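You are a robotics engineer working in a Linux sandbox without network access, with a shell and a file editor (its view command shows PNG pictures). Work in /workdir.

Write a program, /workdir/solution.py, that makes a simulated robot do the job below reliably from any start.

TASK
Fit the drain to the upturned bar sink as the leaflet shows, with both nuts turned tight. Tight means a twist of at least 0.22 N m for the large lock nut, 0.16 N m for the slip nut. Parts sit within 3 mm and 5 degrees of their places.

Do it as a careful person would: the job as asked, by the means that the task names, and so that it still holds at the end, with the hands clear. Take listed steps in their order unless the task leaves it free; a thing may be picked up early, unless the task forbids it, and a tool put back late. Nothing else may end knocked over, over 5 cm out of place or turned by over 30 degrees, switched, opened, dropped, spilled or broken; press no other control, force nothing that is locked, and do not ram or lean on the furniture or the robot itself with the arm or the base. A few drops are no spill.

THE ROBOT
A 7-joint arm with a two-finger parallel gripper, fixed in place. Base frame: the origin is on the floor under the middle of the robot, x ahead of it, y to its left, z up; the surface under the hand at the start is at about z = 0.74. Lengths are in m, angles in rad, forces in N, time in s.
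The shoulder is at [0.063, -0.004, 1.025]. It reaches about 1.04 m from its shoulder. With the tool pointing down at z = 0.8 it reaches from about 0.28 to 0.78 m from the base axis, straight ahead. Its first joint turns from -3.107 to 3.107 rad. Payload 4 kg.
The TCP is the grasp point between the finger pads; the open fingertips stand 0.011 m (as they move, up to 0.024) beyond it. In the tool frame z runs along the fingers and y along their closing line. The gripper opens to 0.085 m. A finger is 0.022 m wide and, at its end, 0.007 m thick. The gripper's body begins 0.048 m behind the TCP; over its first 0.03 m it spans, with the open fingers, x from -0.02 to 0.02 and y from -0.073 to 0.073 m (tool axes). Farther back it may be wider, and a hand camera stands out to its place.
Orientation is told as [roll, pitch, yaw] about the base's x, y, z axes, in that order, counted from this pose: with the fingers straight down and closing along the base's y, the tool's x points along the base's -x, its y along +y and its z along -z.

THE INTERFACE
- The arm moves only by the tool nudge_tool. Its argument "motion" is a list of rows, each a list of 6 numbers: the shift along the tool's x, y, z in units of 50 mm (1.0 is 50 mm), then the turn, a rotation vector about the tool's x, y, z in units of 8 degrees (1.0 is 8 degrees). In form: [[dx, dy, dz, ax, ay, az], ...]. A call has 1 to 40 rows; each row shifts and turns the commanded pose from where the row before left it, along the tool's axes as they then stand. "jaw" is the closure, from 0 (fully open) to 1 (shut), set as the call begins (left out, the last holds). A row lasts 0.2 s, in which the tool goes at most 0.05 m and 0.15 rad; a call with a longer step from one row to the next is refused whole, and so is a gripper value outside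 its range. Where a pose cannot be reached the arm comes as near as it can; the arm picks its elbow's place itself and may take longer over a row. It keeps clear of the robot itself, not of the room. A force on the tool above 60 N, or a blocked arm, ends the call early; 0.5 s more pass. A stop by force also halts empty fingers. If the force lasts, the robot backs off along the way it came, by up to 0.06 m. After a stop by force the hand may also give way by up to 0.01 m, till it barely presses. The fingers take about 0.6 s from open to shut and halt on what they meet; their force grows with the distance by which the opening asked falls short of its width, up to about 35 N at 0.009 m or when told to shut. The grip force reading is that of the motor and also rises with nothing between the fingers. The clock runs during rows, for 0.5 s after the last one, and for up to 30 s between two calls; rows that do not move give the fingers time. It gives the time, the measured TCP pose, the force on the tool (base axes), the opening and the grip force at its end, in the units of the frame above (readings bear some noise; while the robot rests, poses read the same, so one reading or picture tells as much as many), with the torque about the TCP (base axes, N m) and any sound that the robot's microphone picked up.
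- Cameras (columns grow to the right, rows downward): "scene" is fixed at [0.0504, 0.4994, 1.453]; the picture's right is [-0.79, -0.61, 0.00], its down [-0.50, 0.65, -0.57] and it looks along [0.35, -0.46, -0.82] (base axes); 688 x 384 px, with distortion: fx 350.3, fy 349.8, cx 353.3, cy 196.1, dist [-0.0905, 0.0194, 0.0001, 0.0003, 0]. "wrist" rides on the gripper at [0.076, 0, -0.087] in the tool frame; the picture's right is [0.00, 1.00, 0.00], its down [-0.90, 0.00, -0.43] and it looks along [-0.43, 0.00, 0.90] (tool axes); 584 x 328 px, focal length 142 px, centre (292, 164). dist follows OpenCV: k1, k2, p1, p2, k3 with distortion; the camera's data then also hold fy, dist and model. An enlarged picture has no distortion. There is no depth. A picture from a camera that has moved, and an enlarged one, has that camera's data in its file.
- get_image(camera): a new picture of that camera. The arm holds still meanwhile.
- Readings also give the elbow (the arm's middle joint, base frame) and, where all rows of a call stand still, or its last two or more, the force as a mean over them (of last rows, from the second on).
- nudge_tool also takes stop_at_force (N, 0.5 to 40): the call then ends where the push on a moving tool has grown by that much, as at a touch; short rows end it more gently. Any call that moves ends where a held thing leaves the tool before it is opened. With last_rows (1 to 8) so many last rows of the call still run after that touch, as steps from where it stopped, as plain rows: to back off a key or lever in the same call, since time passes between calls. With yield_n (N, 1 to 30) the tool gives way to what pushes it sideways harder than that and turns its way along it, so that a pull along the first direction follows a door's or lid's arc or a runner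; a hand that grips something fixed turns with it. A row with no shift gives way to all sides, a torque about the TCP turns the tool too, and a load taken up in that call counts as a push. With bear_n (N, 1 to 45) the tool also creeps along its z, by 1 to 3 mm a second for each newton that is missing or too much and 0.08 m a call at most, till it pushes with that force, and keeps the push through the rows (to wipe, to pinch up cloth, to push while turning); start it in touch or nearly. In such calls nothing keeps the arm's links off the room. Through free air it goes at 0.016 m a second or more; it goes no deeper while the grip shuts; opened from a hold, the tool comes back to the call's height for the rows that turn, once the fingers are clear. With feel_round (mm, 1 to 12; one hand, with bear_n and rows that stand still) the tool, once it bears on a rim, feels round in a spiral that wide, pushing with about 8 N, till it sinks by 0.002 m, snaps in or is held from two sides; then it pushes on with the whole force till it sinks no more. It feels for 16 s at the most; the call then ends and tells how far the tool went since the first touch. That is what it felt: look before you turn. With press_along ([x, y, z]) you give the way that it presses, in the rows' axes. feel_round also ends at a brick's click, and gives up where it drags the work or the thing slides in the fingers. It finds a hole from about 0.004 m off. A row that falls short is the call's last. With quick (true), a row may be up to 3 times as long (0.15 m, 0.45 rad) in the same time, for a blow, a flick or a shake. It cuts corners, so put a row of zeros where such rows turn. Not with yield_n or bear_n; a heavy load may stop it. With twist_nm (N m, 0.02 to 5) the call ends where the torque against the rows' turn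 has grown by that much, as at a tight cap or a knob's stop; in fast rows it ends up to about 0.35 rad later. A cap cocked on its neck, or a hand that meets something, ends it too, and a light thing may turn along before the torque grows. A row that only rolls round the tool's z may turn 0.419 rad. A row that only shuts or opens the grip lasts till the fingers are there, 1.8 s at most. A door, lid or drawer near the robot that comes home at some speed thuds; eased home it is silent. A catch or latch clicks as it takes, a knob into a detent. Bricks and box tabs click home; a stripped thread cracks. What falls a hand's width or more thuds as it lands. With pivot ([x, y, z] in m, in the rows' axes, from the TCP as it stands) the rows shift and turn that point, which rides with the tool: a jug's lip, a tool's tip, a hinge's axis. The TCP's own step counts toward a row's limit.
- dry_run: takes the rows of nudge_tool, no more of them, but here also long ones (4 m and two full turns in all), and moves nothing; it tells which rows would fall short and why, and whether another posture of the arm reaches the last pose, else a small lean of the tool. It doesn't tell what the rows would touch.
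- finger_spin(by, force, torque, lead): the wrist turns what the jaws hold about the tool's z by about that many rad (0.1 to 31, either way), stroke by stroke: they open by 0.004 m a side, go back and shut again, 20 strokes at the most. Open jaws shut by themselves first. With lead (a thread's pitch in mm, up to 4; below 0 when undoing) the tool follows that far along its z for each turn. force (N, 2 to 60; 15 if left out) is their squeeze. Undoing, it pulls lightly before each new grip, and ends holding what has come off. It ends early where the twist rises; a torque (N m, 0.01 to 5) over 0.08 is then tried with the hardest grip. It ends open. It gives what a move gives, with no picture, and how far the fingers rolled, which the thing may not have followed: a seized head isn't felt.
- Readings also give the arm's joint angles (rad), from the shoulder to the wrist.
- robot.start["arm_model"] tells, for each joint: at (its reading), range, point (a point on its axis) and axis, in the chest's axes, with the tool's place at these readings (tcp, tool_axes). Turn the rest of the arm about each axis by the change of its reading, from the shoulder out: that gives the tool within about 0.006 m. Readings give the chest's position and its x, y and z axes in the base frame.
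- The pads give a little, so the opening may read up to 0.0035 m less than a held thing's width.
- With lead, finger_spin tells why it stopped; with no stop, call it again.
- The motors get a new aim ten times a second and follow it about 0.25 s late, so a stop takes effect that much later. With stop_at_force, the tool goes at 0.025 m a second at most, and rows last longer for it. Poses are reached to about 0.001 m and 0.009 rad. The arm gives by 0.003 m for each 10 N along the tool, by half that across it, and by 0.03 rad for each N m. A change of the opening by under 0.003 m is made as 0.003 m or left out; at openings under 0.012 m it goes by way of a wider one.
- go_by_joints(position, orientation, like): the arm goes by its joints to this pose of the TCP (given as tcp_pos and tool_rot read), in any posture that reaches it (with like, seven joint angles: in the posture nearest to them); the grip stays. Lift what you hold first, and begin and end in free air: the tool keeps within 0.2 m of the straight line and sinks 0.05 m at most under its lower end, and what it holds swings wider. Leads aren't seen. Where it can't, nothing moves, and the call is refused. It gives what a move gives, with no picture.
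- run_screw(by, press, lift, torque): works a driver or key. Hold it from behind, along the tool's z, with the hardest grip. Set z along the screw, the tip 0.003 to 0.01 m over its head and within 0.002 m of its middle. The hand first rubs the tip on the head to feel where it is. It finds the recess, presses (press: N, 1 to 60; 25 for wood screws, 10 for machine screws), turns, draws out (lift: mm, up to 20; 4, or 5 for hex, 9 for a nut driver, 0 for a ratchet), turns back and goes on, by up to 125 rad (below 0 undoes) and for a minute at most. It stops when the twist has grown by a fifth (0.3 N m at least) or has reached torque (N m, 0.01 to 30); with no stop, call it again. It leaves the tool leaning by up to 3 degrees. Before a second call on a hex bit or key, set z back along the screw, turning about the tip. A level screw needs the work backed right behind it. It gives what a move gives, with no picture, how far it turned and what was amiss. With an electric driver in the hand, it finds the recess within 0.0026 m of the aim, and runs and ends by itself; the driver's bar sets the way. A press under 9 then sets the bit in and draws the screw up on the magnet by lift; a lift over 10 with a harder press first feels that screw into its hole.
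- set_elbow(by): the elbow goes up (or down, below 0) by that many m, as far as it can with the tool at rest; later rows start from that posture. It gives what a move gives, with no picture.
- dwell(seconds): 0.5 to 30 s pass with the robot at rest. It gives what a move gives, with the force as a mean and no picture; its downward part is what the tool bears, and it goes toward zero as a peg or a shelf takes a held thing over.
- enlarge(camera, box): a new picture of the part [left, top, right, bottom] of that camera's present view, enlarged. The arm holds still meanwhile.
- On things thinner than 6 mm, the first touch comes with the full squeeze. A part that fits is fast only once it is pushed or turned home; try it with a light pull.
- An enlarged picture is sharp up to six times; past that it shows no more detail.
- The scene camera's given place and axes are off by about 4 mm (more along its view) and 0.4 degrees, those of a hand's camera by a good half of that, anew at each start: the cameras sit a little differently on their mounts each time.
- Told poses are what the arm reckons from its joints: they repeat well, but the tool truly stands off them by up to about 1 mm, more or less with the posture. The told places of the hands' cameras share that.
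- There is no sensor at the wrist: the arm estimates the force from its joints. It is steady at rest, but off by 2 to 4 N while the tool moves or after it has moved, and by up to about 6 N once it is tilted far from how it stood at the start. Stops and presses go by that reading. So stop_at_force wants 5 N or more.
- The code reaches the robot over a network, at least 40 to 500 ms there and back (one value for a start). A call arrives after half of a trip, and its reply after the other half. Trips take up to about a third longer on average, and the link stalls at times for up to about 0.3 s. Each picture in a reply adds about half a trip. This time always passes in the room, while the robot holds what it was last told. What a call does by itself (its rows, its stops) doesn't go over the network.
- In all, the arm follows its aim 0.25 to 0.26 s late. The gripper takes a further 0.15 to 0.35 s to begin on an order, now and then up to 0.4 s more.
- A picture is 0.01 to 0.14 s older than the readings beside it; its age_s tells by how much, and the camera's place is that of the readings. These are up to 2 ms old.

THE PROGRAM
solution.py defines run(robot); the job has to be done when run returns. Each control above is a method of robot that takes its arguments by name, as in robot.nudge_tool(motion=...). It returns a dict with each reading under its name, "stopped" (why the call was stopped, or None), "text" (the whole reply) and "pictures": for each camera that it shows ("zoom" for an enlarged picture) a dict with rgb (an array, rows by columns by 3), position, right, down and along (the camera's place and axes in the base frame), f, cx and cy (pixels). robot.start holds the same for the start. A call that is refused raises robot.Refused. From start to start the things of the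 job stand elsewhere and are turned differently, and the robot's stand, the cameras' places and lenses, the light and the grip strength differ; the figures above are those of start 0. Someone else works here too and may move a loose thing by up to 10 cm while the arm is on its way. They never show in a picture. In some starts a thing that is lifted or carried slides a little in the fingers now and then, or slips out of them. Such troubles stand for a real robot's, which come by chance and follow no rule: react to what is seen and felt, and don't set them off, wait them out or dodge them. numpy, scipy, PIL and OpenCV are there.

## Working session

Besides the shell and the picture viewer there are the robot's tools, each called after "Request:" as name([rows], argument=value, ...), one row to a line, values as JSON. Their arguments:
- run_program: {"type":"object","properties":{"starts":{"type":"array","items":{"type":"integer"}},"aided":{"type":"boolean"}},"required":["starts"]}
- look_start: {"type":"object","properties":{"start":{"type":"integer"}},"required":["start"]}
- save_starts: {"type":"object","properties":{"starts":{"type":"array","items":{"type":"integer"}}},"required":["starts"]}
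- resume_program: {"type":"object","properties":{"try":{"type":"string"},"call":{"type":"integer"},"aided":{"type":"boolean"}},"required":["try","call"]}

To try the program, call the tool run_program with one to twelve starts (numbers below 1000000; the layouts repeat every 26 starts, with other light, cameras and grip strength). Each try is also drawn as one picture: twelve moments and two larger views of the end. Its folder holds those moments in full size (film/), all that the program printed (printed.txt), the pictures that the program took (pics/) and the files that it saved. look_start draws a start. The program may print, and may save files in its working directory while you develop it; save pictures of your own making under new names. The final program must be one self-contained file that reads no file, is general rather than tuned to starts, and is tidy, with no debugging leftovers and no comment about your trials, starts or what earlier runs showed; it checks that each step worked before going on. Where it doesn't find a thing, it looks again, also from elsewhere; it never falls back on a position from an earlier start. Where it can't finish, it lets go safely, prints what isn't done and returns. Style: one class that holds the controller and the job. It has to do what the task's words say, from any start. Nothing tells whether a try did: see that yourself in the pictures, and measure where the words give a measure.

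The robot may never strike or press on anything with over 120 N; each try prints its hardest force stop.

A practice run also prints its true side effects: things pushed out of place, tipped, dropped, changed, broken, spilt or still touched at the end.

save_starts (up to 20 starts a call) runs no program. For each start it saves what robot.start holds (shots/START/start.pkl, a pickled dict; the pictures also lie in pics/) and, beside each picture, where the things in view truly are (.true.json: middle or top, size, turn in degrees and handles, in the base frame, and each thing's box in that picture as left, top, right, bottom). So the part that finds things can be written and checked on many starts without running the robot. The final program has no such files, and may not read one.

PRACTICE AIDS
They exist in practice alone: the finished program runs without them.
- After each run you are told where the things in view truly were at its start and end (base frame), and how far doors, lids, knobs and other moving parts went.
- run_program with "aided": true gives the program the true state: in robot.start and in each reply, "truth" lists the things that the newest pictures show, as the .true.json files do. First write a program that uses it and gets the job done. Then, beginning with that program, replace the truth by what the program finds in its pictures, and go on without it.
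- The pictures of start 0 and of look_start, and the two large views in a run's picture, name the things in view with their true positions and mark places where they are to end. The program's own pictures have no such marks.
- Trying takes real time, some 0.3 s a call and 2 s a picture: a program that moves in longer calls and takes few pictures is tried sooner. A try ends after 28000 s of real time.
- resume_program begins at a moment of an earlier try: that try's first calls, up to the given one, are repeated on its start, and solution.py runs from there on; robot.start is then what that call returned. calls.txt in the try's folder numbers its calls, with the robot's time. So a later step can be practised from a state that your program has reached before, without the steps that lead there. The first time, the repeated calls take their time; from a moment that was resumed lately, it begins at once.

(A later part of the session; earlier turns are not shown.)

```bash
cd /workdir; cat src/vision.py src/room.py
```

```text
    # ---------------------------------------------------------------- seeing

    @staticmethod
    def project(view, points):
        seen = (points - view.eye) @ view.axes.T
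        return view.centre + view.f * seen[..., :2] / np.maximum(seen[..., 2:], 0.01)

    @staticmethod
    def sample(image, pixels):
        """Bilinear samples of an image at a 2-d array of pixel positions; zero outside it."""
        return cv2.remap(image, pixels.astype(np.float32), None, cv2.INTER_LINEAR)

    def view_of(self, picture):
        """A picture with its corrected camera, its gradients, and its thin edges as vectors of doubled angle."""
        smooth = cv2.GaussianBlur(picture["rgb"].astype(np.float32), (0, 0), 0.8)
        gx, gy = (cv2.Sobel(smooth, cv2.CV_32F, *order) / 8 for order in ((1, 0), (0, 1)))
        thin = cv2.Canny((gx * 16).astype(np.int16), (gy * 16).astype(np.int16), 24, 48, L2gradient=True)
        doubled = np.stack([(gx ** 2 - gy ** 2).sum(2), 2 * (gx * gy).sum(2)], -1)
        axes = np.array([picture["right"], picture["down"], picture["along"]])
        return SimpleNamespace(rgb=smooth, gx=gx, gy=gy, lines=unit(doubled + 1e-6) * (thin > 0)[..., None],
                               eye=picture["position"] + self.R @ self.mount[:3],
                               axes=axes @ turn(self.R @ self.mount[3:]).T, f=picture["f"],
                               centre=np.array([picture["cx"], picture["cy"]]), p=self.p, R=self.R, gap=self.gap)

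    def look(self, point, half):
        """An enlarged picture that shows half a width around a point."""
        lens = self.robot.start["pictures"]["wrist"]
        seen = CAMERA_AXES @ (self.R.T @ (point - self.p) - CAMERA_AT)
        size = np.array(lens["rgb"].shape[1::-1])
        extent = min(lens["f"] * half / max(seen[2], 0.03), size[1] / 2)
        middle = np.clip(size / 2 + lens["f"] * seen[:2] / max(seen[2], 0.03), extent, size - extent)
        box = [*np.maximum(middle - extent, 0).tolist(), *np.minimum(middle + extent, size).tolist()]
        return self.view_of(self.robot.enlarge(camera="wrist", box=box)["pictures"]["zoom"])

    @staticmethod
    def within(part, pose, points):
        offset = points - pose[0]
        z = offset @ pose[1]
        r = np.sqrt(np.maximum((offset ** 2).sum(-1) - z ** 2, 0))
        return part.section[np.clip(z * 1e4 + 600.5, 0, 1199).astype(int), np.minimum(r * 1e4 + 0.5, 499).astype(int)]

    def outline(self, view, part, pose, others=(), count=60):
        """Points and tangents of those edges of a part that neither it nor the others hide."""
        centre, axis = pose
        frame = tilt(UP, axis)
        eye = frame.T @ (view.eye - centre)
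        index, angle = grid(np.arange(len(part.corners)), np.arange(count) * 2 * np.pi / count).T
        profile = np.hstack([part.corners, part.outward])[index.astype(int)]
        flank = np.zeros(len(angle), bool)
        for (r, low), (same, high) in zip(part.corners, part.corners[1:]):
            if r == same and high - low > 0.03 and np.hypot(*eye[:2]) > 1.3 * r:
                z, side = grid(np.linspace(low, high, count // 2), [-1, 1]).T
                profile = np.vstack([profile, np.stack([0 * z + r, z, 0 * z + 1, 0 * z], 1)])
                angle = np.append(angle, np.arctan2(eye[1], eye[0]) + side * np.arccos(r / np.hypot(*eye[:2])))
                flank = np.append(flank, side != 0)
        radial = np.stack([np.cos(angle), np.sin(angle), 0 * angle], 1) @ frame.T
        points = centre + profile[:, :1] * radial + profile[:, 1:2] * axis
        tangents = np.where(flank[:, None], axis, np.cross(axis, radial))
        clear = points + 0.2 * MM * (profile[:, 2:3] * radial + profile[:, 3:] * axis)
        rays = clear[:, None] + unit(view.eye - clear)[:, None] * SIGHT_STEPS[:, None]
        hidden = np.any([self.within(*thing, rays).any(1) for thing in [(part, pose), *others]], 0)
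        return points[~hidden], tangents[~hidden]

    def in_sight(self, view, points):
        """Which points lie inside the picture and not behind a finger."""
        pixels = self.project(view, points)
        visible = ((pixels > 3) & (pixels < np.array(view.rgb.shape[1::-1]) - 4)).all(1)
        eye, ends = (view.eye - view.p) @ view.R, (points - view.p) @ view.R
        for side in (-1, 1):
            inner = view.gap / 2 - 0.5 * MM
            box = np.array([[-0.012, side * inner, -0.06], [0.012, side * (inner + 0.012), self.tip(view.gap)]])
            cuts = (box[:, None] - eye) / (ends - eye + 1e-9)
            visible &= cuts.min(0).max(1) > np.minimum(cuts.max(0).min(1), 1)
        return visible

    def normals(self, view, points, tangents):
        along = unit(self.project(view, points + tangents * MM) - self.project(view, points) + 1e-9)
        return along[:, ::-1] * [-1, 1]

    def agreement(self, view, points, tangents, shifts, tolerance):
        """For each shift of an outline, the share of it that lies on picture edges running its way."""
        if len(points) < 20:
            return np.zeros(len(shifts))
        blur = max(0.8, tolerance * view.f / ((points.mean(0) - view.eye) @ view.axes[2]))
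        lines = cv2.GaussianBlur(view.lines, (0, 0), blur) * (2.5 * blur)
        nx, ny = self.normals(view, points, tangents).T
        doubled = np.stack([nx ** 2 - ny ** 2, 2 * nx * ny], 1)
        scores = []
        for some in np.array_split(shifts, len(shifts) // 4000 + 1):
            found = self.sample(lines, self.project(view, points + some[:, None]))
            scores.append(np.clip((found * doubled).sum(2), -0.5, 1).mean(1))
        return np.concatenate(scores)

    def nearest_edges(self, view, points, normals, window):
        """Distance in pixels along each normal to the likeliest picture edge, and whether there is one."""
        steps = np.linspace(-window, window, 25)
        pixels = self.project(view, points)[:, None] + steps[:, None] * normals[:, None]
        gx, gy = self.sample(view.gx, pixels), self.sample(view.gy, pixels)
        across = np.linalg.norm(gx * normals[:, None, :1] + gy * normals[:, None, 1:], axis=2)
        square = across ** 2 > 0.85 * (gx ** 2 + gy ** 2).sum(2)
        before, here, after = across[:, :-2], across[:, 1:-1], across[:, 2:]
        peak = (here >= before) & (here > after) & (here > 2) & square[:, 1:-1]
        merit = peak * np.sqrt(here) * np.exp(-2 * (steps[1:-1] / window) ** 2)
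        best = np.arange(len(points)), merit.argmax(1)
        vertex = 0.5 * (before - after)[best] / np.minimum((before - 2 * here + after)[best], -1e-6)
        return steps[1:-1][best[1]] + np.clip(vertex, -0.5, 0.5) * (steps[1] - steps[0]), peak[best]

    def refine(self, view, part, pose, others=(), upright=False):
        """Fit a part's pose to the picture's edges. Gives the pose and the share of the outline that was found."""
        centre, axis = pose
        pixel = ((centre - view.eye) @ view.axes[2]) / view.f
        stiffness = np.diag([1e4] * 3 + [1e10 if upright else 30.0] * 3)
        for window in (1.5, 1.5, 1.0, 1.0, 0.7, 0.6, 0.6):
            points, tangents = self.outline(view, part, (centre, axis), others, count=90)
            visible = self.in_sight(view, points)
            if visible.sum() < max(30, len(points) / 2):
                return pose, 0.0
            points, normals = points[visible], self.normals(view, points, tangents)[visible]
            window = max(window * MM / pixel, 2.0)
            miss, found = self.nearest_edges(view, points, normals, window)
            pixels = self.project(view, points)
            slide = np.stack([((self.project(view, points + d) - pixels) * normals).sum(1)
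                              for d in np.eye(3) * 1e-5], 1) / 1e-5
            jacobian = np.hstack([slide, np.cross(points - centre, slide)])
            step = np.zeros(6)
            for _ in range(3):
                weighted = jacobian.T * found / (1 + ((miss - jacobian @ step) / (0.25 * window)) ** 2)
                step = np.linalg.solve(weighted @ jacobian + stiffness, weighted @ miss)
            centre, axis = centre + step[:3], turn(step[3:]) @ axis
        close = np.exp(-((miss - jacobian @ step) / max(1.0, 0.3 * MM / pixel)) ** 2)
        return (centre, axis), np.mean(found * close)

    def locate(self, view, part, centre, axes, slack, others=(), upright=False):
        """A part's pose within some slack of a centre and near one of the axes, or None if it isn't there."""
        sight = tilt(UP, unit(view.eye - centre))
        shifts = grid(span(slack, 0.7 * MM), span(slack, 0.7 * MM), span(slack, 4 * MM)) @ sight.T
        ranked = []
        for axis in axes:
            scores = self.agreement(view, *self.outline(view, part, (centre, axis), others, count=36), shifts, 0.5 * MM)
            ranked.append((scores.max(), (centre + shifts[scores.argmax()], axis)))
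        ranked.sort(key=lambda entry: -entry[0])
        pose, share = max((self.refine(view, part, guess, others, upright) for _, guess in ranked[:4]),
                          key=lambda fit: fit[1])
        return pose if share > (0.36 if part is GASKET else 0.45) else None

    def has_tint(self, view, part, pose):
        centre, axis = pose
        ring = np.array(leaning([90], 24)) @ tilt(UP, axis).T
        face = self.sample(view.rgb, self.project(view, centre + part.height / 2 * axis + part.face * ring[None]))
        return part.tint(*(np.median(face[0], 0) + 1) / np.median(view.rgb))

    def search(self, view, part, around, axes=(UP,)):
        """Likely poses of a part that lies anywhere in the surroundings of a place, as (share found, pose)."""
        places, scores, tried = [], [], []
        for axis in axes:
            rest = part.height / 2 * abs(axis[2]) + part.radius * np.hypot(*axis[:2])
            rest += RAIL if part in (GASKET, FIBER_RING) else 0
            for tile in around + grid(span(0.16, 0.08), span(0.16, 0.08), [0]):
                spots = tile + grid(span(0.04, 2 * MM), span(0.04, 2 * MM), [0])
                spots[:, 2] = self.support(spots) + rest
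                centre = spots[len(spots) // 2]
                outline = self.outline(view, part, (centre, axis), count=20)
                rating = self.agreement(view, *outline, spots - centre, 1.2 * MM)
                best = np.argsort(rating)[-60:]
                places.extend(spots[best])
                scores.extend(rating[best])
                tried.extend([axis] * len(best))
        places, scores, fits = np.array(places), np.array(scores), []
        for _ in range(8):
            best = scores.argmax()
            scores[np.linalg.norm(places - places[best], axis=1) < 0.012] = -1
            pose, share = self.refine(view, part, (places[best], tried[best]), upright=len(axes) == 1)
            if share > 0.55 and np.linalg.norm(pose[0] - places[best]) < 0.02 and self.has_tint(view, part, pose):
                sight = pose[0] - view.eye
                fits.append((share, (view.eye + sight * (places[best][2] - view.eye[2]) / sight[2], pose[1])))
        return fits

    def find_board(self, view):
        """The middle and the axes of the likeliest outline of the board with the sink's rim on it."""
        points, tangents = [], []
        for half in (BOARD_HALF, np.array([0.125, 0.125])):
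            for along, across in ((0, 1), (1, 0)):
                for place, side in grid(span(half[along] - 0.02, 0.025), [-1, 1]):
                    points.append(place * np.eye(3)[along] + side * half[across] * np.eye(3)[across])
                    tangents.append(np.eye(3)[along])
        middle, angle = self.p * [1, 1, 0] + 0.15 * self.R[:, 0] * [1, 1, 0], 0.0
        for half, step, swing in ((0.5, 0.008, np.pi / 2), (0.016, 0.002, 0.06)):
            shifts, ranked = grid(span(half, step), span(half, step), [0]), []
            for guess in angle + span(swing, 5 * step):
                axes = turn(guess * UP)
                scores = self.agreement(view, middle + BOARD * UP + points @ axes.T, tangents @ axes.T, shifts, step)
                ranked.append((scores.max(), middle + shifts[scores.argmax()], guess))
            _, middle, angle = max(ranked, key=lambda entry: entry[0])
        return middle, turn(angle * UP)

    # ---------------------------------------------------------------- keeping clear

    def hand(self, gap):
        """The hand as balls (x, y, z, radius) in tool axes."""
        tip, shut = self.tip(gap), 1 - gap / 0.085
        finger = grid(span(0.011, 0.0055), gap / 2 + np.array([0, 0.007]), tip - np.array([0, 0.012, 0.028]), [0])
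        link = np.linspace([0.008, gap / 2 + 0.017, tip - 0.045, 0.012],
                           [0.008, 0.062 - 0.007 * shut, -0.085 + 0.02 * shut, 0.012], 4)
        side = np.vstack([finger, link, link * [-1, 1, 1, 1], [[0.06, 0.035, -0.15, 0.02]]])
        palm = grid(span(0.02, 0.01), span(0.03, 0.01), [-0.048], [0])
        body = grid([0], [0], np.linspace(-0.12, -0.31, 6), [0.046])
        boxes = [[0.085, 0, -0.095, 0.022], [-0.045, 0, -0.108, 0.025]]
        return np.vstack([side, side * [1, -1, 1, 1], palm, body, boxes])

    def on_board(self, points):
        """Distances from the drain along and across the board."""
        return abs((points - self.middle) @ self.board_axes)[..., :2]

    def support(self, points):
        """The height of what a thing would lie on at these places."""
        flat = self.on_board(points)
        return np.select([(flat < 0.1).all(-1), (flat < BOARD_HALF).all(-1)], [SINK, BOARD], TABLE)

    @staticmethod
    def from_box(excess):
        """Distance from a convex solid, given by how far points lie beyond each of its bounds."""
        excess = np.stack(excess, -1)
        return np.linalg.norm(np.maximum(excess, 0), axis=-1) + np.minimum(excess.max(-1), 0)

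    def clearance(self, balls, radii, things, cylinders=(), leaflet_sides=(-1, 1)):
        """Least distance of each set of balls from the sink, the leaflet, and the things and cylinders given."""
        flat, z = self.on_board(balls), balls[..., 2]
        distances = [self.from_box([self.from_box([flat[..., 0] - 0.075, flat[..., 1] - 0.075]) - 0.033, z - SINK])]
        for side in leaflet_sides:
            across = side * (balls - self.middle) @ self.board_axes[:, 1]
            distances.append(self.from_box([0.94 * (0.168 - across) + 0.34 * (z - TABLE), z - TABLE - 0.27,
                                            flat[..., 0] - 0.28, across - 0.38]))
        for centre, axis, radius, half in [*cylinders, *((*pose, part.radius, part.height / 2) for part, pose in things)]:
            along = (balls - centre) @ axis
            distances.append(self.from_box([np.linalg.norm(balls - centre - along[..., None] * axis, axis=-1) - radius,
                                            abs(along) - half]))
        return (np.min(distances, 0) - radii).min(-1)

    def plan_grip(self, part, pose, shunned, spare=14):
        """The grip on a lying part that best suits the arm's reach and the room around it."""
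        centre, axis = pose
        frame, opening = tilt(UP, axis), (part.width + spare) * MM
        beside = (-25.2 * MM, 25.2 * MM) if part is GASKET else (0,)
        choices = grid(span(1.9, 0.1), np.radians(np.arange(0, 51, 5)), np.arange(len(part.tips)), beside)
        grips = []
        for swing, lean, level, side in choices:
            R = frame @ attitude(bearing(centre) + swing, lean)
            tips = part.tips[int(level)]
            bears = max(part.bears, tips + 1)
            pads = centre + (bears * MM - part.height / 2) * axis + side * R[:, 1]
            grips.append((pads - (self.tip(part.width * MM) - (bears - tips) * MM / np.cos(lean)) * R[:, 2], R))
        p, R = (np.array(column) for column in zip(*grips))
        hand = np.vstack([self.hand(opening), self.hand(part.width * MM)])
        balls = p[:, None] + hand[:, :3] @ R.transpose(0, 2, 1)
        across = (centre - self.middle) @ self.board_axes[:, 1]
        room = self.clearance(balls, hand[:, 3], [thing for name, thing in self.loose.items() if name != part.name],
                              self.fixtures, [side for side in (-1, 1) if side * across < 0.16])
        floor = (balls[..., 2] - hand[:, 3] - self.support(balls)).min(1)
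        reach = np.linalg.norm(p + 0.04 * UP - WRIST_TO_TCP * R[..., 2] - SHOULDER, axis=1)
        swing, lean, level, _ = choices.T
        cost = (0.3 * swing ** 2 + 4 * lean + 0.5 * level + 4 * np.exp(-room / (4 * MM))
                + np.exp((reach - WRIST_REACH) / 0.012)
                + 0.3 * (1 - R[..., 1] @ self.R[:, 1]) + 5 * np.linalg.norm((p - self.p)[:, :2], axis=1))
        for earlier in shunned:
            cost += 0.5 * (abs(R[..., 1] @ earlier[:, 1]) > 0.93)
        cost[(room < MM) | (floor < 0.5 * MM) | (reach > WRIST_REACH)] = np.inf
        if np.isinf(cost.min()):
            if spare > 6:
                return self.plan_grip(part, pose, shunned, 6)
            raise RuntimeError(f"the hand cannot get at the {part.name}")
        best = cost.argmin()
        return SimpleNamespace(p=p[best], R=R[best], lean=lean[best], opening=opening)
```

```bash
cd /workdir; cat src/job.py; cat src/dev.py; cat build.sh
```

```text
    # ---------------------------------------------------------------- the job

    def hover_camera(self, point, back, heading):
        """Put the camera high over a point, short of it by some way, looking down."""
        R = attitude(heading, CAMERA_PLUMB)
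        p = point - back * unit(R[:, 0] * [1, 1, 0]) - R @ CAMERA_AT
        self.travel(np.append(p[:2], TRAVEL + 0.01), R)

    def find_sink(self):
        """Find the board and the drain in its middle, from one lookout after another."""
        self.jaws(0.085)
        for toward in (0.0, -0.7, 0.7, -1.4, 1.4):
            self.take_posture(toward)
            self.middle, self.board_axes = self.find_board(
                self.view_of(self.robot.get_image(camera="wrist")["pictures"]["wrist"]))
            centre = self.middle + (SINK + DRAIN.height / 2) * UP
            self.hover_camera(centre, 0.09, bearing(centre))
            pose = self.locate(self.look(centre, 0.055), DRAIN, centre, [UP], 0.016, upright=True)
            if pose:
                return self.calibrate(pose[0])
        raise RuntimeError("the sink was not found")

    def calibrate(self, centre):
        """Work out how the camera sits on its mount, and where the drain is, from views round the drain."""
        spread = np.array([2 * MM] * 3 + [0.004] * 3 + [0.02, 0.02, 0.5 * MM])
        centre = np.append(centre[:2], SINK + DRAIN.height / 2)
        equations, misses = [np.diag(0.3 * MM / spread)], [np.zeros(9)]
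        for swing, lean, height in ((0, 0.2, 0.16), (-1.4, 0, 0.06), (0, 0, 0.06), (1.4, 0, 0.06)):
            self.move(centre + height * UP, attitude(bearing(centre) + swing, lean))
            view = self.look(centre, 0.04)
            pose = self.locate(view, DRAIN, centre, [UP], 0.008, upright=True)
            if pose:
                equations.append(np.hstack([view.R, np.cross(view.R.T, pose[0] - view.eye).T, -np.eye(3)]))
                misses.append(centre - pose[0])
        if len(equations) < 4:
            raise RuntimeError("the drain could not be measured")
        solution = np.linalg.lstsq(np.vstack(equations), np.concatenate(misses), rcond=None)[0]
        self.mount, centre = solution[:6], centre + solution[6:]
        self.middle = centre * [1, 1, 0]
        self.fitted = [(DRAIN, (centre, UP))]
        for out in np.vstack([self.board_axes.T[:2], -self.board_axes.T[:2]]):
            self.fixtures.append((self.middle + 0.132 * out + (BOARD + 5 * MM) * UP, np.cross(UP, out), 7 * MM, 0.052))

    def survey(self, place, back=0.05, swing=0.0, tipped=None):
        """Look down on a place and note the loose parts there; one of them may also be sought tipped over."""
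        self.jaws(0.085)
        self.hover_camera(place, back, bearing(place) + swing)
        view, found = self.look(np.append(place[:2], BOARD), 0.19), {}
        fits = [(share, part, pose) for part in ORDER[len(self.fitted) - 1:]
                for share, pose in self.search(view, part, place)]
        if tipped:
            fits += [(share, tipped, pose) for share, pose in self.search(view, tipped, place, leaning([25], 8))]
        for _, part, pose in sorted(fits, key=lambda fit: -fit[0]):
            if part.name not in found and all(np.linalg.norm((pose[0] - centre)[:2]) > 0.02
                                              for _, (centre, _) in found.values()):
                found[part.name] = part, pose
        for ring in (GASKET, FIBER_RING):
            if ring.name in found and ring.name not in self.loose:
                self.note_fixtures(ring, found[ring.name][1][0])
        self.loose.update(found)
        return found

    def note_fixtures(self, ring, centre):
        """Each ring lies on two rails, and a peg stands across the drain from the gasket's."""
        along, across = self.board_axes.T[:2]
        foot = np.append(centre[:2], BOARD + RAIL / 2)
        self.fixtures += [(foot + side * across, along, RAIL / 2, 0.037) for side in (-0.018, 0.018)]
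        if ring is GASKET:
            self.fixtures.append((np.append(2 * self.middle[:2] - centre[:2], BOARD), UP, 0.013, 0.01))

    def find(self, part):
        """Find a loose part: where it was last seen, else at the board's ends, else all round the sink."""
        along, across = self.board_axes.T[:2]
        places = [self.middle + WING * along, self.middle - WING * along]
        if part.name in self.loose:
            last = self.loose[part.name][1][0]
            places.sort(key=lambda place: np.linalg.norm(place - last))
            places.insert(0, last)
        looks = [(places[0], 0.05, 0.0, None), *((place, 0.02, 0.5, part) for place in places),
                 *((place, 0.05, -0.5, part) for place in [*places, self.middle - 0.1 * across, self.middle + 0.1 * across])]
        for look in looks:
            if part.name in self.survey(*look):
                return self.loose[part.name][1]
        raise RuntimeError(f"the {part.name} was not found")

    def measure_lying(self, part, pose, slack):
        """A close look at a part where it lies."""
        view = self.look(pose[0], max(part.radius, part.height / 2) + slack)
        pose = self.locate(view, part, pose[0], [pose[1]], slack)
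        if pose is None or not self.has_tint(view, part, pose):
            raise RuntimeError(f"the {part.name} is no longer where it was")
        return pose if slant(pose[1]) > 5 else self.refine(view, part, (pose[0], UP), upright=True)[0]

    def pick(self, part, shunned):
        pose = self.find(part)
        grip = self.plan_grip(part, pose, shunned)
        self.jaws(grip.opening)
        above = part.height - min(part.tips) * MM + 0.025
        self.travel(grip.p + above * UP, grip.R)
        pose = self.measure_lying(part, pose, 0.012)
        self.loose[part.name] = part, pose
        grip = self.plan_grip(part, pose, shunned)
        self.move(grip.p + above * UP, grip.R)
        shunned.append(grip.R)
        if not self.steer(grip.p, grip.R, np.zeros(3), above - 0.015, 3):
            raise RuntimeError(f"something is in the way of the {part.name}")
        centre, axis = self.measure_lying(part, pose, 0.006)
        if np.linalg.norm(centre - pose[0]) > 3 * MM:
            raise RuntimeError(f"the {part.name} has shifted")
        centre = self.R.T @ (centre - self.p)
        if part is not GASKET:
            centre[1] = 0
        self.jaws((part.width - part.squeeze) * MM)
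        if abs(self.gap / MM - part.width) > 3:
            raise RuntimeError(f"the fingers did not get the {part.name}")
        self.held = SimpleNamespace(part=part, centre=centre, axis=self.R.T @ axis, grip=grip)
        self.move(grip.p + 0.02 * UP)
        self.measure_held()

    def measure_held(self, others=()):
        """See how the part sits in the fingers now. Gives how far its foot has moved in them."""
        held, part = self.held, self.held.part
        if abs(self.gap / MM - part.width) > 3:
            raise RuntimeError(f"the {part.name} slipped out of the fingers")
        centre, axis = self.p + self.R @ held.centre, self.R @ held.axis
        view = self.look(centre, max(part.radius, part.height / 2) + 0.008)
        swung = [turn(angle * self.R[:, 1]) @ axis for angle in span(0.42, 0.07)]
        pose = self.locate(view, part, centre, swung, 0.008, others)
        if pose is None:
            raise RuntimeError(f"the {part.name} is not seen in the fingers")
        held.centre, held.axis = self.R.T @ (pose[0] - self.p), self.R.T @ pose[1]
        return np.linalg.norm(pose[0] - centre - part.height / 2 * (pose[1] - axis))

    def holding_at(self, foot, heading):
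        """The tool pose that stands the held part upright with its foot at a point."""
        R = attitude(heading, self.held.grip.lean)
        R = tilt(R @ self.held.axis, UP) @ R
        return foot + self.held.part.height / 2 * UP - R @ self.held.centre, R

    def measure_fitted(self, index):
        """The pose of the drain or of a part on it, as the camera sees it from here."""
        part, (centre, _) = self.fitted[index]
        others = [thing for thing in self.fitted if thing[0] is not part]
        if self.held:
            others.append((self.held.part, (self.p + self.R @ self.held.centre, self.R @ self.held.axis)))
        view = self.look(centre, max(part.radius, part.height / 2) + 0.012)
        pose = self.locate(view, part, centre, [UP], 0.004, others, upright=part is not TAILPIECE)
        if pose is None:
            raise RuntimeError(f"the {part.name} is not seen in its place")
        return pose

    def place(self, part):
        """Bring the held part down over or into what takes it, as far as the fingers can go, and let go."""
        taker = -1 if part in (TAILPIECE, SLIP_NUT) else 0
        top = max(pose[0][2] + thing.height / 2 for thing, pose in self.fitted)
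        for heading in bearing(self.middle) + np.array([0.0, 0.5, -0.5, 0.2]):
            aside = self.middle + turn(heading * UP) @ [-0.05, 0.035, 0] + (top + 0.02) * UP
            p, R = self.holding_at(aside, heading)
            self.travel(p, R, p[2])
            self.measure_held()
            self.move(*self.holding_at(aside, heading))
            centre, axis = self.measure_fitted(taker)
            mouth = centre + self.fitted[taker][0].height / 2 * axis
            self.move(*self.holding_at(mouth + 0.012 * UP, heading))
            self.measure_held(self.fitted)
            entry, R = self.holding_at(mouth + (SINK + (part.meets + 1.5) * MM - top) * UP, heading)
            heights = entry[2] + np.arange(part.home - part.meets - 2.5, 60, 0.25) * MM
            hand = self.hand(self.gap)
            balls = entry + (heights - entry[2])[:, None, None] * UP + hand[:, :3] @ R.T
            lowest = heights[np.argmax(self.clearance(balls, hand[:, 3], self.fitted) > 1.2 * MM)]
            entry[2] = max(entry[2], lowest)
            if not self.steer(entry, R, self.held.centre - part.height / 2 * self.held.axis, 0.008, 3):
                continue
            if entry[2] > lowest:
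                self.feel(self.aim[0] + (lowest - entry[2]) * UP, 9)
            if self.p[2] - lowest < (9 if part is LOCK_NUT else 2.5) * MM:
                return self.release()
        raise RuntimeError(f"the {part.name} would not go on")

    def release(self):
        width, self.held = self.held.part.width, None
        self.jaws((width + 14) * MM)
        self.move(self.aim[0] + 0.03 * UP)

    def put_back(self):
        """Set a held part down where it came from, open the hand and lift it."""
        if self.held and abs(self.gap / MM - self.held.part.width) < 3:
            grip = self.held.grip
            self.travel(grip.p + 0.02 * UP, grip.R, TRAVEL + 0.03)
            self.feel(grip.p, 8)
        if self.held:
            self.release()
        elif self.gap < 0.07:
            self.jaws(self.gap + 0.012)
        self.rise()

    def inspect(self, part, heights):
        """How a part sits on the drain: its pose and its foot's height above home, or None if it isn't there."""
        home = self.middle + (SINK + part.home * MM + part.height / 2) * UP
        top = max(home[2] + part.height / 2, *(pose[0][2] + thing.height / 2 for thing, pose in self.fitted))
        for swing in (0.0, 0.8):
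            self.move(self.middle + (top + 0.035) * UP, attitude(bearing(self.middle) + swing))
            view = self.look(home + 0.008 * UP, max(part.radius, part.height / 2) + 0.014)
            for height, axes in heights:
                pose = self.locate(view, part, home + height * MM * UP, axes, 0.005, self.fitted)
                if pose and self.has_tint(view, part, pose):
                    return pose, (pose[0][2] - home[2]) / MM
        return None

    def push_down(self, part, pose):
        """Push a ring that hangs on the drain down to its seat with both fingertips."""
        toward = bearing(self.middle)
        high_side = np.arctan2(-pose[1][1], -pose[1][0])
        R = attitude(toward + wrap(2 * (high_side + np.pi / 2 - toward)) / 2)
        self.jaws(0.049)
        seat = self.middle + (SINK + part.home * MM + part.height + self.tip(0.049)) * UP
        self.move(seat + 0.055 * UP, R)
        if self.steer(seat + 0.036 * UP, R, np.zeros(3), 0.008, 2):
            self.feel(self.aim[0] - 0.036 * UP, 30)
        self.move(seat + 0.055 * UP)

    def swing_nut(self, part, centre, start, end, rows, pitch=0.0, **options):
        """Swing the hand about a nut's axis between headings counted from the outward one, following a pitch."""
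        return self.send([self.nut_pose(part, centre + (swing - start) / (2 * np.pi) * pitch * UP, swing)
                          for swing in np.linspace(start, end, rows + 1)[1:]], **options)

    def nut_pose(self, part, centre, swing):
        """The tool pose that grips a nut on the drain; by the pipe, the hand has to lean to keep its palm clear."""
        lean, pads = (0.61, [1, 0, 13]) if part is SLIP_NUT else (0.0, [0, 0, 16.5])
        R = attitude(bearing(self.middle) + swing, lean)
        return centre - R @ pads * MM, R

    def bears_twist(self, part, centre, swing):
        """Turn a gripped nut on in small steps. Tells whether it twice running holds the hand back hard enough."""
        held_back = 0
        for step in np.arange(swing - 0.025, max(swing - 0.6, -STROKE - 0.25), -0.025):
            self.send([self.nut_pose(part, centre, step)] * 2)
            twist = (self.moment + np.cross(self.p - centre, self.force))[2]
            lag = wrap(heading_of(self.R) - heading_of(self.aim[1]))
            held_back = held_back + 1 if twist > TIGHT and lag > WIND_UP else 0
            if held_back == 2:
                return True
        return False

    def tighten(self, part, centre):
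        """Run a nut down its thread stroke by stroke. Tells whether it has come tight."""
        opening, tight = (part.width + 12) * MM, False
        lowest = SINK + (part.home - 0.5) * MM + part.height / 2
        self.jaws(opening)
        p, R = self.nut_pose(part, centre, STROKE)
        self.travel(p - 0.07 * R[:, 2], R, self.p[2])
        self.move(p - 0.02 * R[:, 2])
        if self.feel(p, 12):
            raise RuntimeError(f"the hand cannot get round the {part.name}")
        swing = STROKE
        for _ in range(int((centre[2] - lowest) / PITCH * np.pi / STROKE) + 4):
            if swing < STROKE:
                self.swing_nut(part, centre, swing, STROKE, int((STROKE - swing) / 0.14) + 1)
            self.jaws((part.width - part.squeeze) * MM)
            pitch = PITCH if centre[2] > lowest else 0.0
            stopped = self.swing_nut(part, centre, STROKE, -STROKE, 32, pitch, twist_nm=0.4)
            swing = wrap(heading_of(self.R) - bearing(self.middle))
            centre = centre - (STROKE - swing) / (2 * np.pi) * pitch * UP
            tight = stopped and self.bears_twist(part, centre, swing)
            swing = wrap(heading_of(self.aim[1]) - bearing(self.middle))
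            self.jaws(opening)
            if tight:
                break
        self.move(self.aim[0] - 0.07 * self.aim[1][:, 2])
        self.rise(self.aim[0][2] + 0.02)
        return tight

    def seat(self, part):
        """See that a part is on the drain, and bring it home if it isn't yet."""
        heights = [(0, [UP])]
        if part in (GASKET, FIBER_RING):
            heights += [(rise, leaning([0, 12, 24], 12)) for rise in (16, 8, 24)]
        if part in (LOCK_NUT, SLIP_NUT):
            heights = [(3, [UP]), (10, [UP])]
        tight = part not in (LOCK_NUT, SLIP_NUT)
        for _ in range(5):
            seen = self.inspect(part, heights)
            if seen is None:
                return False
            pose, above = seen
            if tight and abs(above) < 2 and slant(pose[1]) < 4:
                self.fitted.append((part, pose))
                del self.loose[part.name]
                return True
            if part in (GASKET, FIBER_RING):
                self.push_down(part, pose)
            elif part in (LOCK_NUT, SLIP_NUT):
                tight = self.tighten(part, pose[0])
        return False

    def fit(self, part):
        """Fetch a part and bring it home; after a mishap, see where it has got to and go on from there."""
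        shunned, carried = [], False
        for _ in range(6):
            try:
                self.take_posture(bearing(self.middle))
                if carried and self.seat(part):
                    return
                self.pick(part, shunned)
                carried = True
                self.place(part)
                if self.seat(part):
                    return
                print(f"The {part.name} is not in its place.")
            except (RuntimeError, self.robot.Refused) as error:
                print(f"Trouble with the {part.name}: {error}.")
                self.put_back()
        raise RuntimeError(f"the {part.name} could not be fitted")

    def work(self):
        try:
            self.find_sink()
            for side in (-1, 1):
                self.survey(self.middle + side * WING * self.board_axes[:, 0])
            for part in ORDER:
                self.fit(part)
            print("The drain is fitted and both nuts are tight.")
        except (RuntimeError, self.robot.Refused) as error:
            print(f"Stopped: {error}. Not done:", ", ".join(part.name for part in ORDER[max(len(self.fitted) - 1, 0):]))
        self.put_back()


def run(robot):
    DrainFitter(robot).work()


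import pickle, time, os
F = lambda a, n=1: np.round(np.array(a, float), n).tolist()
class Log(DrainFitter):
    count = 0
    truth = {}
    t = 0
    def say(self, *a):
        with open('log.txt', 'a') as f: print('%3d %5.0f' % (self.calls, self.t), *a, file=f)
    def __init__(self, robot):
        outer = self; self.calls = 0
        class Proxy:
            start = dict(robot.start, pictures=robot.start.get('pictures') if 'wrist' in (robot.start.get('pictures') or {}) else pickle.load(open('/workdir/shots/22/start.pkl', 'rb'))['pictures']); Refused = robot.Refused
            def __getattr__(s, name):
                def call(**k):
                    r = getattr(robot, name)(**k); outer.calls += 1
                    for t in r.get('truth') or []: outer.truth[t['name']] = t
                    outer.t = r.get('time', outer.t); outer.last = r
                    for line in r['text'].split('\n'):
                        if any(w in line for w in ('sound', 'heard', 'out of reach', 'crack', 'thud', 'click')): outer.say('  TEXT', line[:160])
                    if r.get('stopped'): outer.say('  STOP', r['stopped'][:200], F(r.get('tcp_pos', 0), 4), F(r.get('force', 0)), F(r.get('moment', 0), 2), r.get('grip_width'))
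                    return r
                return call
        super().__init__(Proxy())
    def view_of(self, picture):
        view = super().view_of(picture); view.n = self.calls
        pickle.dump(dict(pic=picture, p=self.p, R=self.R, gap=self.gap, mount=self.mount, middle=self.middle, board_axes=self.board_axes, truth=dict(self.truth)), open('v_%03d.pkl' % view.n, 'wb'))
        return view
    def refine(self, *a, **k):
        r = super().refine(*a, **k); self.shares.append(r[1]); self.poses.append(r[0]); return r
    shares = []; poses = []
    def locate(self, view, part, centre, axes, slack, others=(), **k):
        self.shares = []; self.poses = []
        r = super().locate(view, part, centre, axes, slack, others, **k); b = self.poses[int(np.argmax(self.shares))]
        self.say('  loc', part.name, 'OK ' if r else 'BAD', '%.2f' % max(self.shares), F(b[0] * 1e3), 'd', F((b[0] - centre) * 1e3), 'slant %.1f' % slant(b[1]))
        with open('fits.pkl', 'ab') as f: pickle.dump(dict(n=view.n, part=part.name, centre=centre, axes=axes, slack=slack, others=[(o.name, q) for o, q in others], k=k, pose=b, share=max(self.shares), ok=bool(r)), f)
        return r
    def survey(self, *a, **k):
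        found = super().survey(*a, **k)
        self.say('survey', {n[:5]: F(self.loose[n][1][0] * 1e3, 0) for n in found}); return found
    def calibrate(self, c):
        super().calibrate(c); self.say('mount', F(self.mount * 1e3), 'drain', F(self.fitted[0][1][0] * 1e3), 'board %.1f' % np.degrees(np.arctan2(*self.board_axes[1::-1, 0])))
    def plan_grip(self, part, pose, *a):
        g = super().plan_grip(part, pose, *a)
        self.say('grip', part.name, F(g.p * 1e3), 'open %.0f swing %.1f lean %.0f' % (g.opening * 1e3, wrap(np.arctan2(g.R[0, 1], -g.R[1, 1]) - bearing(pose[0])), np.degrees(g.lean))); return g
    def steer(self, p, R, point, *a):
        r = super().steer(p, R, point, *a); self.say('  steer err', F((self.p + self.R @ point - p - R @ point) * 1e3, 2), 'F', F(self.force)); return r
    def feel(self, p, force):
        r = super().feel(p, force)
        if force != 10: self.say('  feel', r, 'off', F((self.p - p) * 1e3, 2), 'F', F(self.force))
        return r
    def measure_held(self, *a):
        r = super().measure_held(*a); self.say('  held', F(self.held.centre * 1e3), F(np.degrees(self.held.axis[:2])), 'gap %.1f moved %.1f' % (self.gap * 1e3, r * 1e3)); return r
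    def swing_nut(self, part, centre, start, end, *a, **k):
        r = super().swing_nut(part, centre, start, end, *a, **k)
        self.say('  swing %.2f -> %.2f at %.3f' % (start, end, wrap(heading_of(self.R) - bearing(self.middle))), 'z %.1f' % (centre[2] * 1e3), 'off', F((self.p - self.aim[0]) * 1e3), 'Mz %.2f' % self.moment[2], 'F', F(self.force), 'gap %.1f' % (self.gap * 1e3)); return r
    def bears_twist(self, part, centre, swing):
        tw = []; send = self.send
        def spy(*a, **k):
            r = send(*a, **k); tw.append('%.2f/%d/%.1f' % ((self.moment + np.cross(self.p - centre, self.force))[2], 1e3 * wrap(heading_of(self.R) - heading_of(self.aim[1])), self.gap * 1e3)); return r
        self.send = spy
        try: r = super().bears_twist(part, centre, swing)
        finally: del self.send
        self.say('  TWIST', r, ' '.join(tw)); return r
    def has_tint(self, view, part, pose):
        r = super().has_tint(view, part, pose)
        if not r and not self.searching: self.say('  NO TINT', part.name)
        return r
    searching = False
    def search(self, *a, **k):
        self.searching = True
        try: return super().search(*a, **k)
        finally: self.searching = False
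    def jaws(self, w):
        super().jaws(w); self.say('  jaws %.0f -> %.1f Mz %.2f' % (w * 1e3, self.gap * 1e3, self.moment[2]))
    def fit(self, part):
        self.say('=====', part.name); self.save(); super().fit(part)
    def seat(self, part):
        self.save(); return super().seat(part)
    def save(self):
        pickle.dump(dict(mount=self.mount, middle=self.middle, board_axes=self.board_axes, fixtures=self.fixtures, loose={n: v[1] for n, v in self.loose.items()}, fitted=[(p.name, q) for p, q in self.fitted], aim=self.aim), open('s_%03d.pkl' % self.calls, 'wb'))
    def restore(self, f):
        d = pickle.load(open(f, 'rb')); P = {p.name: p for p in (DRAIN, *ORDER)}
        self.__dict__.update(d); self.loose = {n: (P[n], q) for n, q in d['loose'].items()}; self.fitted = [(P[n], q) for n, q in d['fitted']]
        if self.aim is None: self.aim = self.p, self.R
    def put_back(self):
        import sys; self.say('PUT BACK', sys.exc_info()[1], {k[:5]: v.get('centre') for k, v in self.truth.items()}); super().put_back()
def run(robot):
    Log(robot).work()
cd /workdir; cat src/head.py src/parts.py src/moving.py src/vision.py src/room.py src/job.py > core.py
if [ "$1" = dev ]; then cat core.py src/dev.py > solution.py; else cp core.py solution.py; fi
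python3 -m py_compile solution.py
```

```bash
cd /workdir; ls runs | tail -20; cat tmp/off.py tmp/dsheet.py tmp/sum.sh tmp/ed.py
```

```text
024_start26
024_start40
024_start42
024_start43
025_start26
025_start40
025_start42
025_start43
026_start53
026_start54
026_start56
026_start60
026_start61
026_start62
026_start63
026_start66
026_start67
026_start68
026_start71
026_start77
import sys,pickle,glob,time; sys.path.insert(0,'/workdir')
from core import *
import core
PARTS={p.name:p for p in (DRAIN,*ORDER)}
TN={'rubber gasket':'rubber gasket','fiber ring':'fiber ring','lock nut':'large lock nut','collared washer':'collared washer','tailpiece':'flanged tailpiece','slip nut':'slip nut'}
def load(f):
    d=pickle.load(open(f,'rb')); o=DrainFitter.__new__(DrainFitter); o.p,o.R,o.gap=d['p'],d['R'],d['gap']; o.mount=d.get('mount',np.zeros(6)); o.middle=d.get('middle'); o.board_axes=d.get('board_axes'); o.loose={}; o.fixtures=[]
    w=o.view_of(d['pic']); w.raw=d['pic']['rgb']; w.truth=d['truth']; return o,w
def fits(run):
    out=[]
    with open(run+'/fits.pkl','rb') as f:
        while True:
            try: out.append(pickle.load(f))
            except EOFError: return out
def draw(o,w,things,text='',k=1.5):
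    im=cv2.resize(np.ascontiguousarray(w.raw[:,:,::-1]),None,fx=k,fy=k,interpolation=cv2.INTER_CUBIC)
    for part,pose,others in things:
        P,T=o.outline(w,part,pose,others,40); P=P[o.in_sight(w,P)]
        for u in o.project(w,P): cv2.circle(im,tuple(np.round((u*k+(k-1)/2)*8).astype(int).tolist()),7,(255,0,255),-1,cv2.LINE_AA,3)
    cv2.putText(im,text,(int(k*125),18),0,0.55,(0,255,255),2); return im
def sheet(out,ims,cols,crop=True):
    ims=[i[:,int(i.shape[1]*.2):int(i.shape[1]*.8)] for i in ims] if crop else list(ims)
    while len(ims)%cols: ims.append(np.zeros_like(ims[0]))
    cv2.imwrite(out,np.vstack([np.hstack(ims[i:i+cols]) for i in range(0,len(ims),cols)]))
import cv2,pickle,numpy as np,sys
out,cols,h=sys.argv[1],int(sys.argv[2]),int(sys.argv[3]); ims=[]
for f in sys.argv[4:]:
    im=np.ascontiguousarray(pickle.load(open(f,'rb'))['pic']['rgb'][:,:,::-1]); im=cv2.resize(im,(int(im.shape[1]*h/im.shape[0]),h),interpolation=cv2.INTER_AREA if im.shape[0]>h else cv2.INTER_CUBIC)
    cv2.putText(im,f.split('/')[-2][9:]+' '+f.split('/')[-1][2:-4],(4,14),0,0.45,(0,255,255),1); ims.append(im)
while len(ims)%cols: ims.append(np.zeros_like(ims[0]))
cv2.imwrite(out,np.vstack([np.hstack(ims[i:i+cols]) for i in range(0,len(ims),cols)]))
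cd /workdir; for d in runs/$1_*; do echo "## $d"; grep -E 'PUT|BAD|TWIST|TINT|TEXT|STOP|moved [2-9]|moved [1-9][0-9]' $d/log.txt | grep -v 'PUT BACK None\|the torque grew' | sed 's/; the commanded pose[^[]*/ /; s/ on the tool changed by as much as was asked//; s/ {.*//; s/TWIST \(True\|False\) .* \([^ ]* [^ ]*\)$/TWIST \1 .. \2/' | cut -c1-150; done
def sub(f,a,b):
    f='/workdir/src/'+f+'.py'; s=open(f).read(); assert s.count(a)==1,(f,a,s.count(a)); open(f,'w').write(s.replace(a,b))
def method(f,name,new):
    import re
    f='/workdir/src/'+f+'.py'; s=open(f).read(); m=re.search(r'(    @staticmethod\n)?    def %s\(.*?\n\n(?=    def |    @|    #|\n|\Z)'%name,s,re.S); assert m,name
    open(f,'w').write(s[:m.start()]+(new.strip('\n')+'\n\n' if new else '')+s[m.end():])
```

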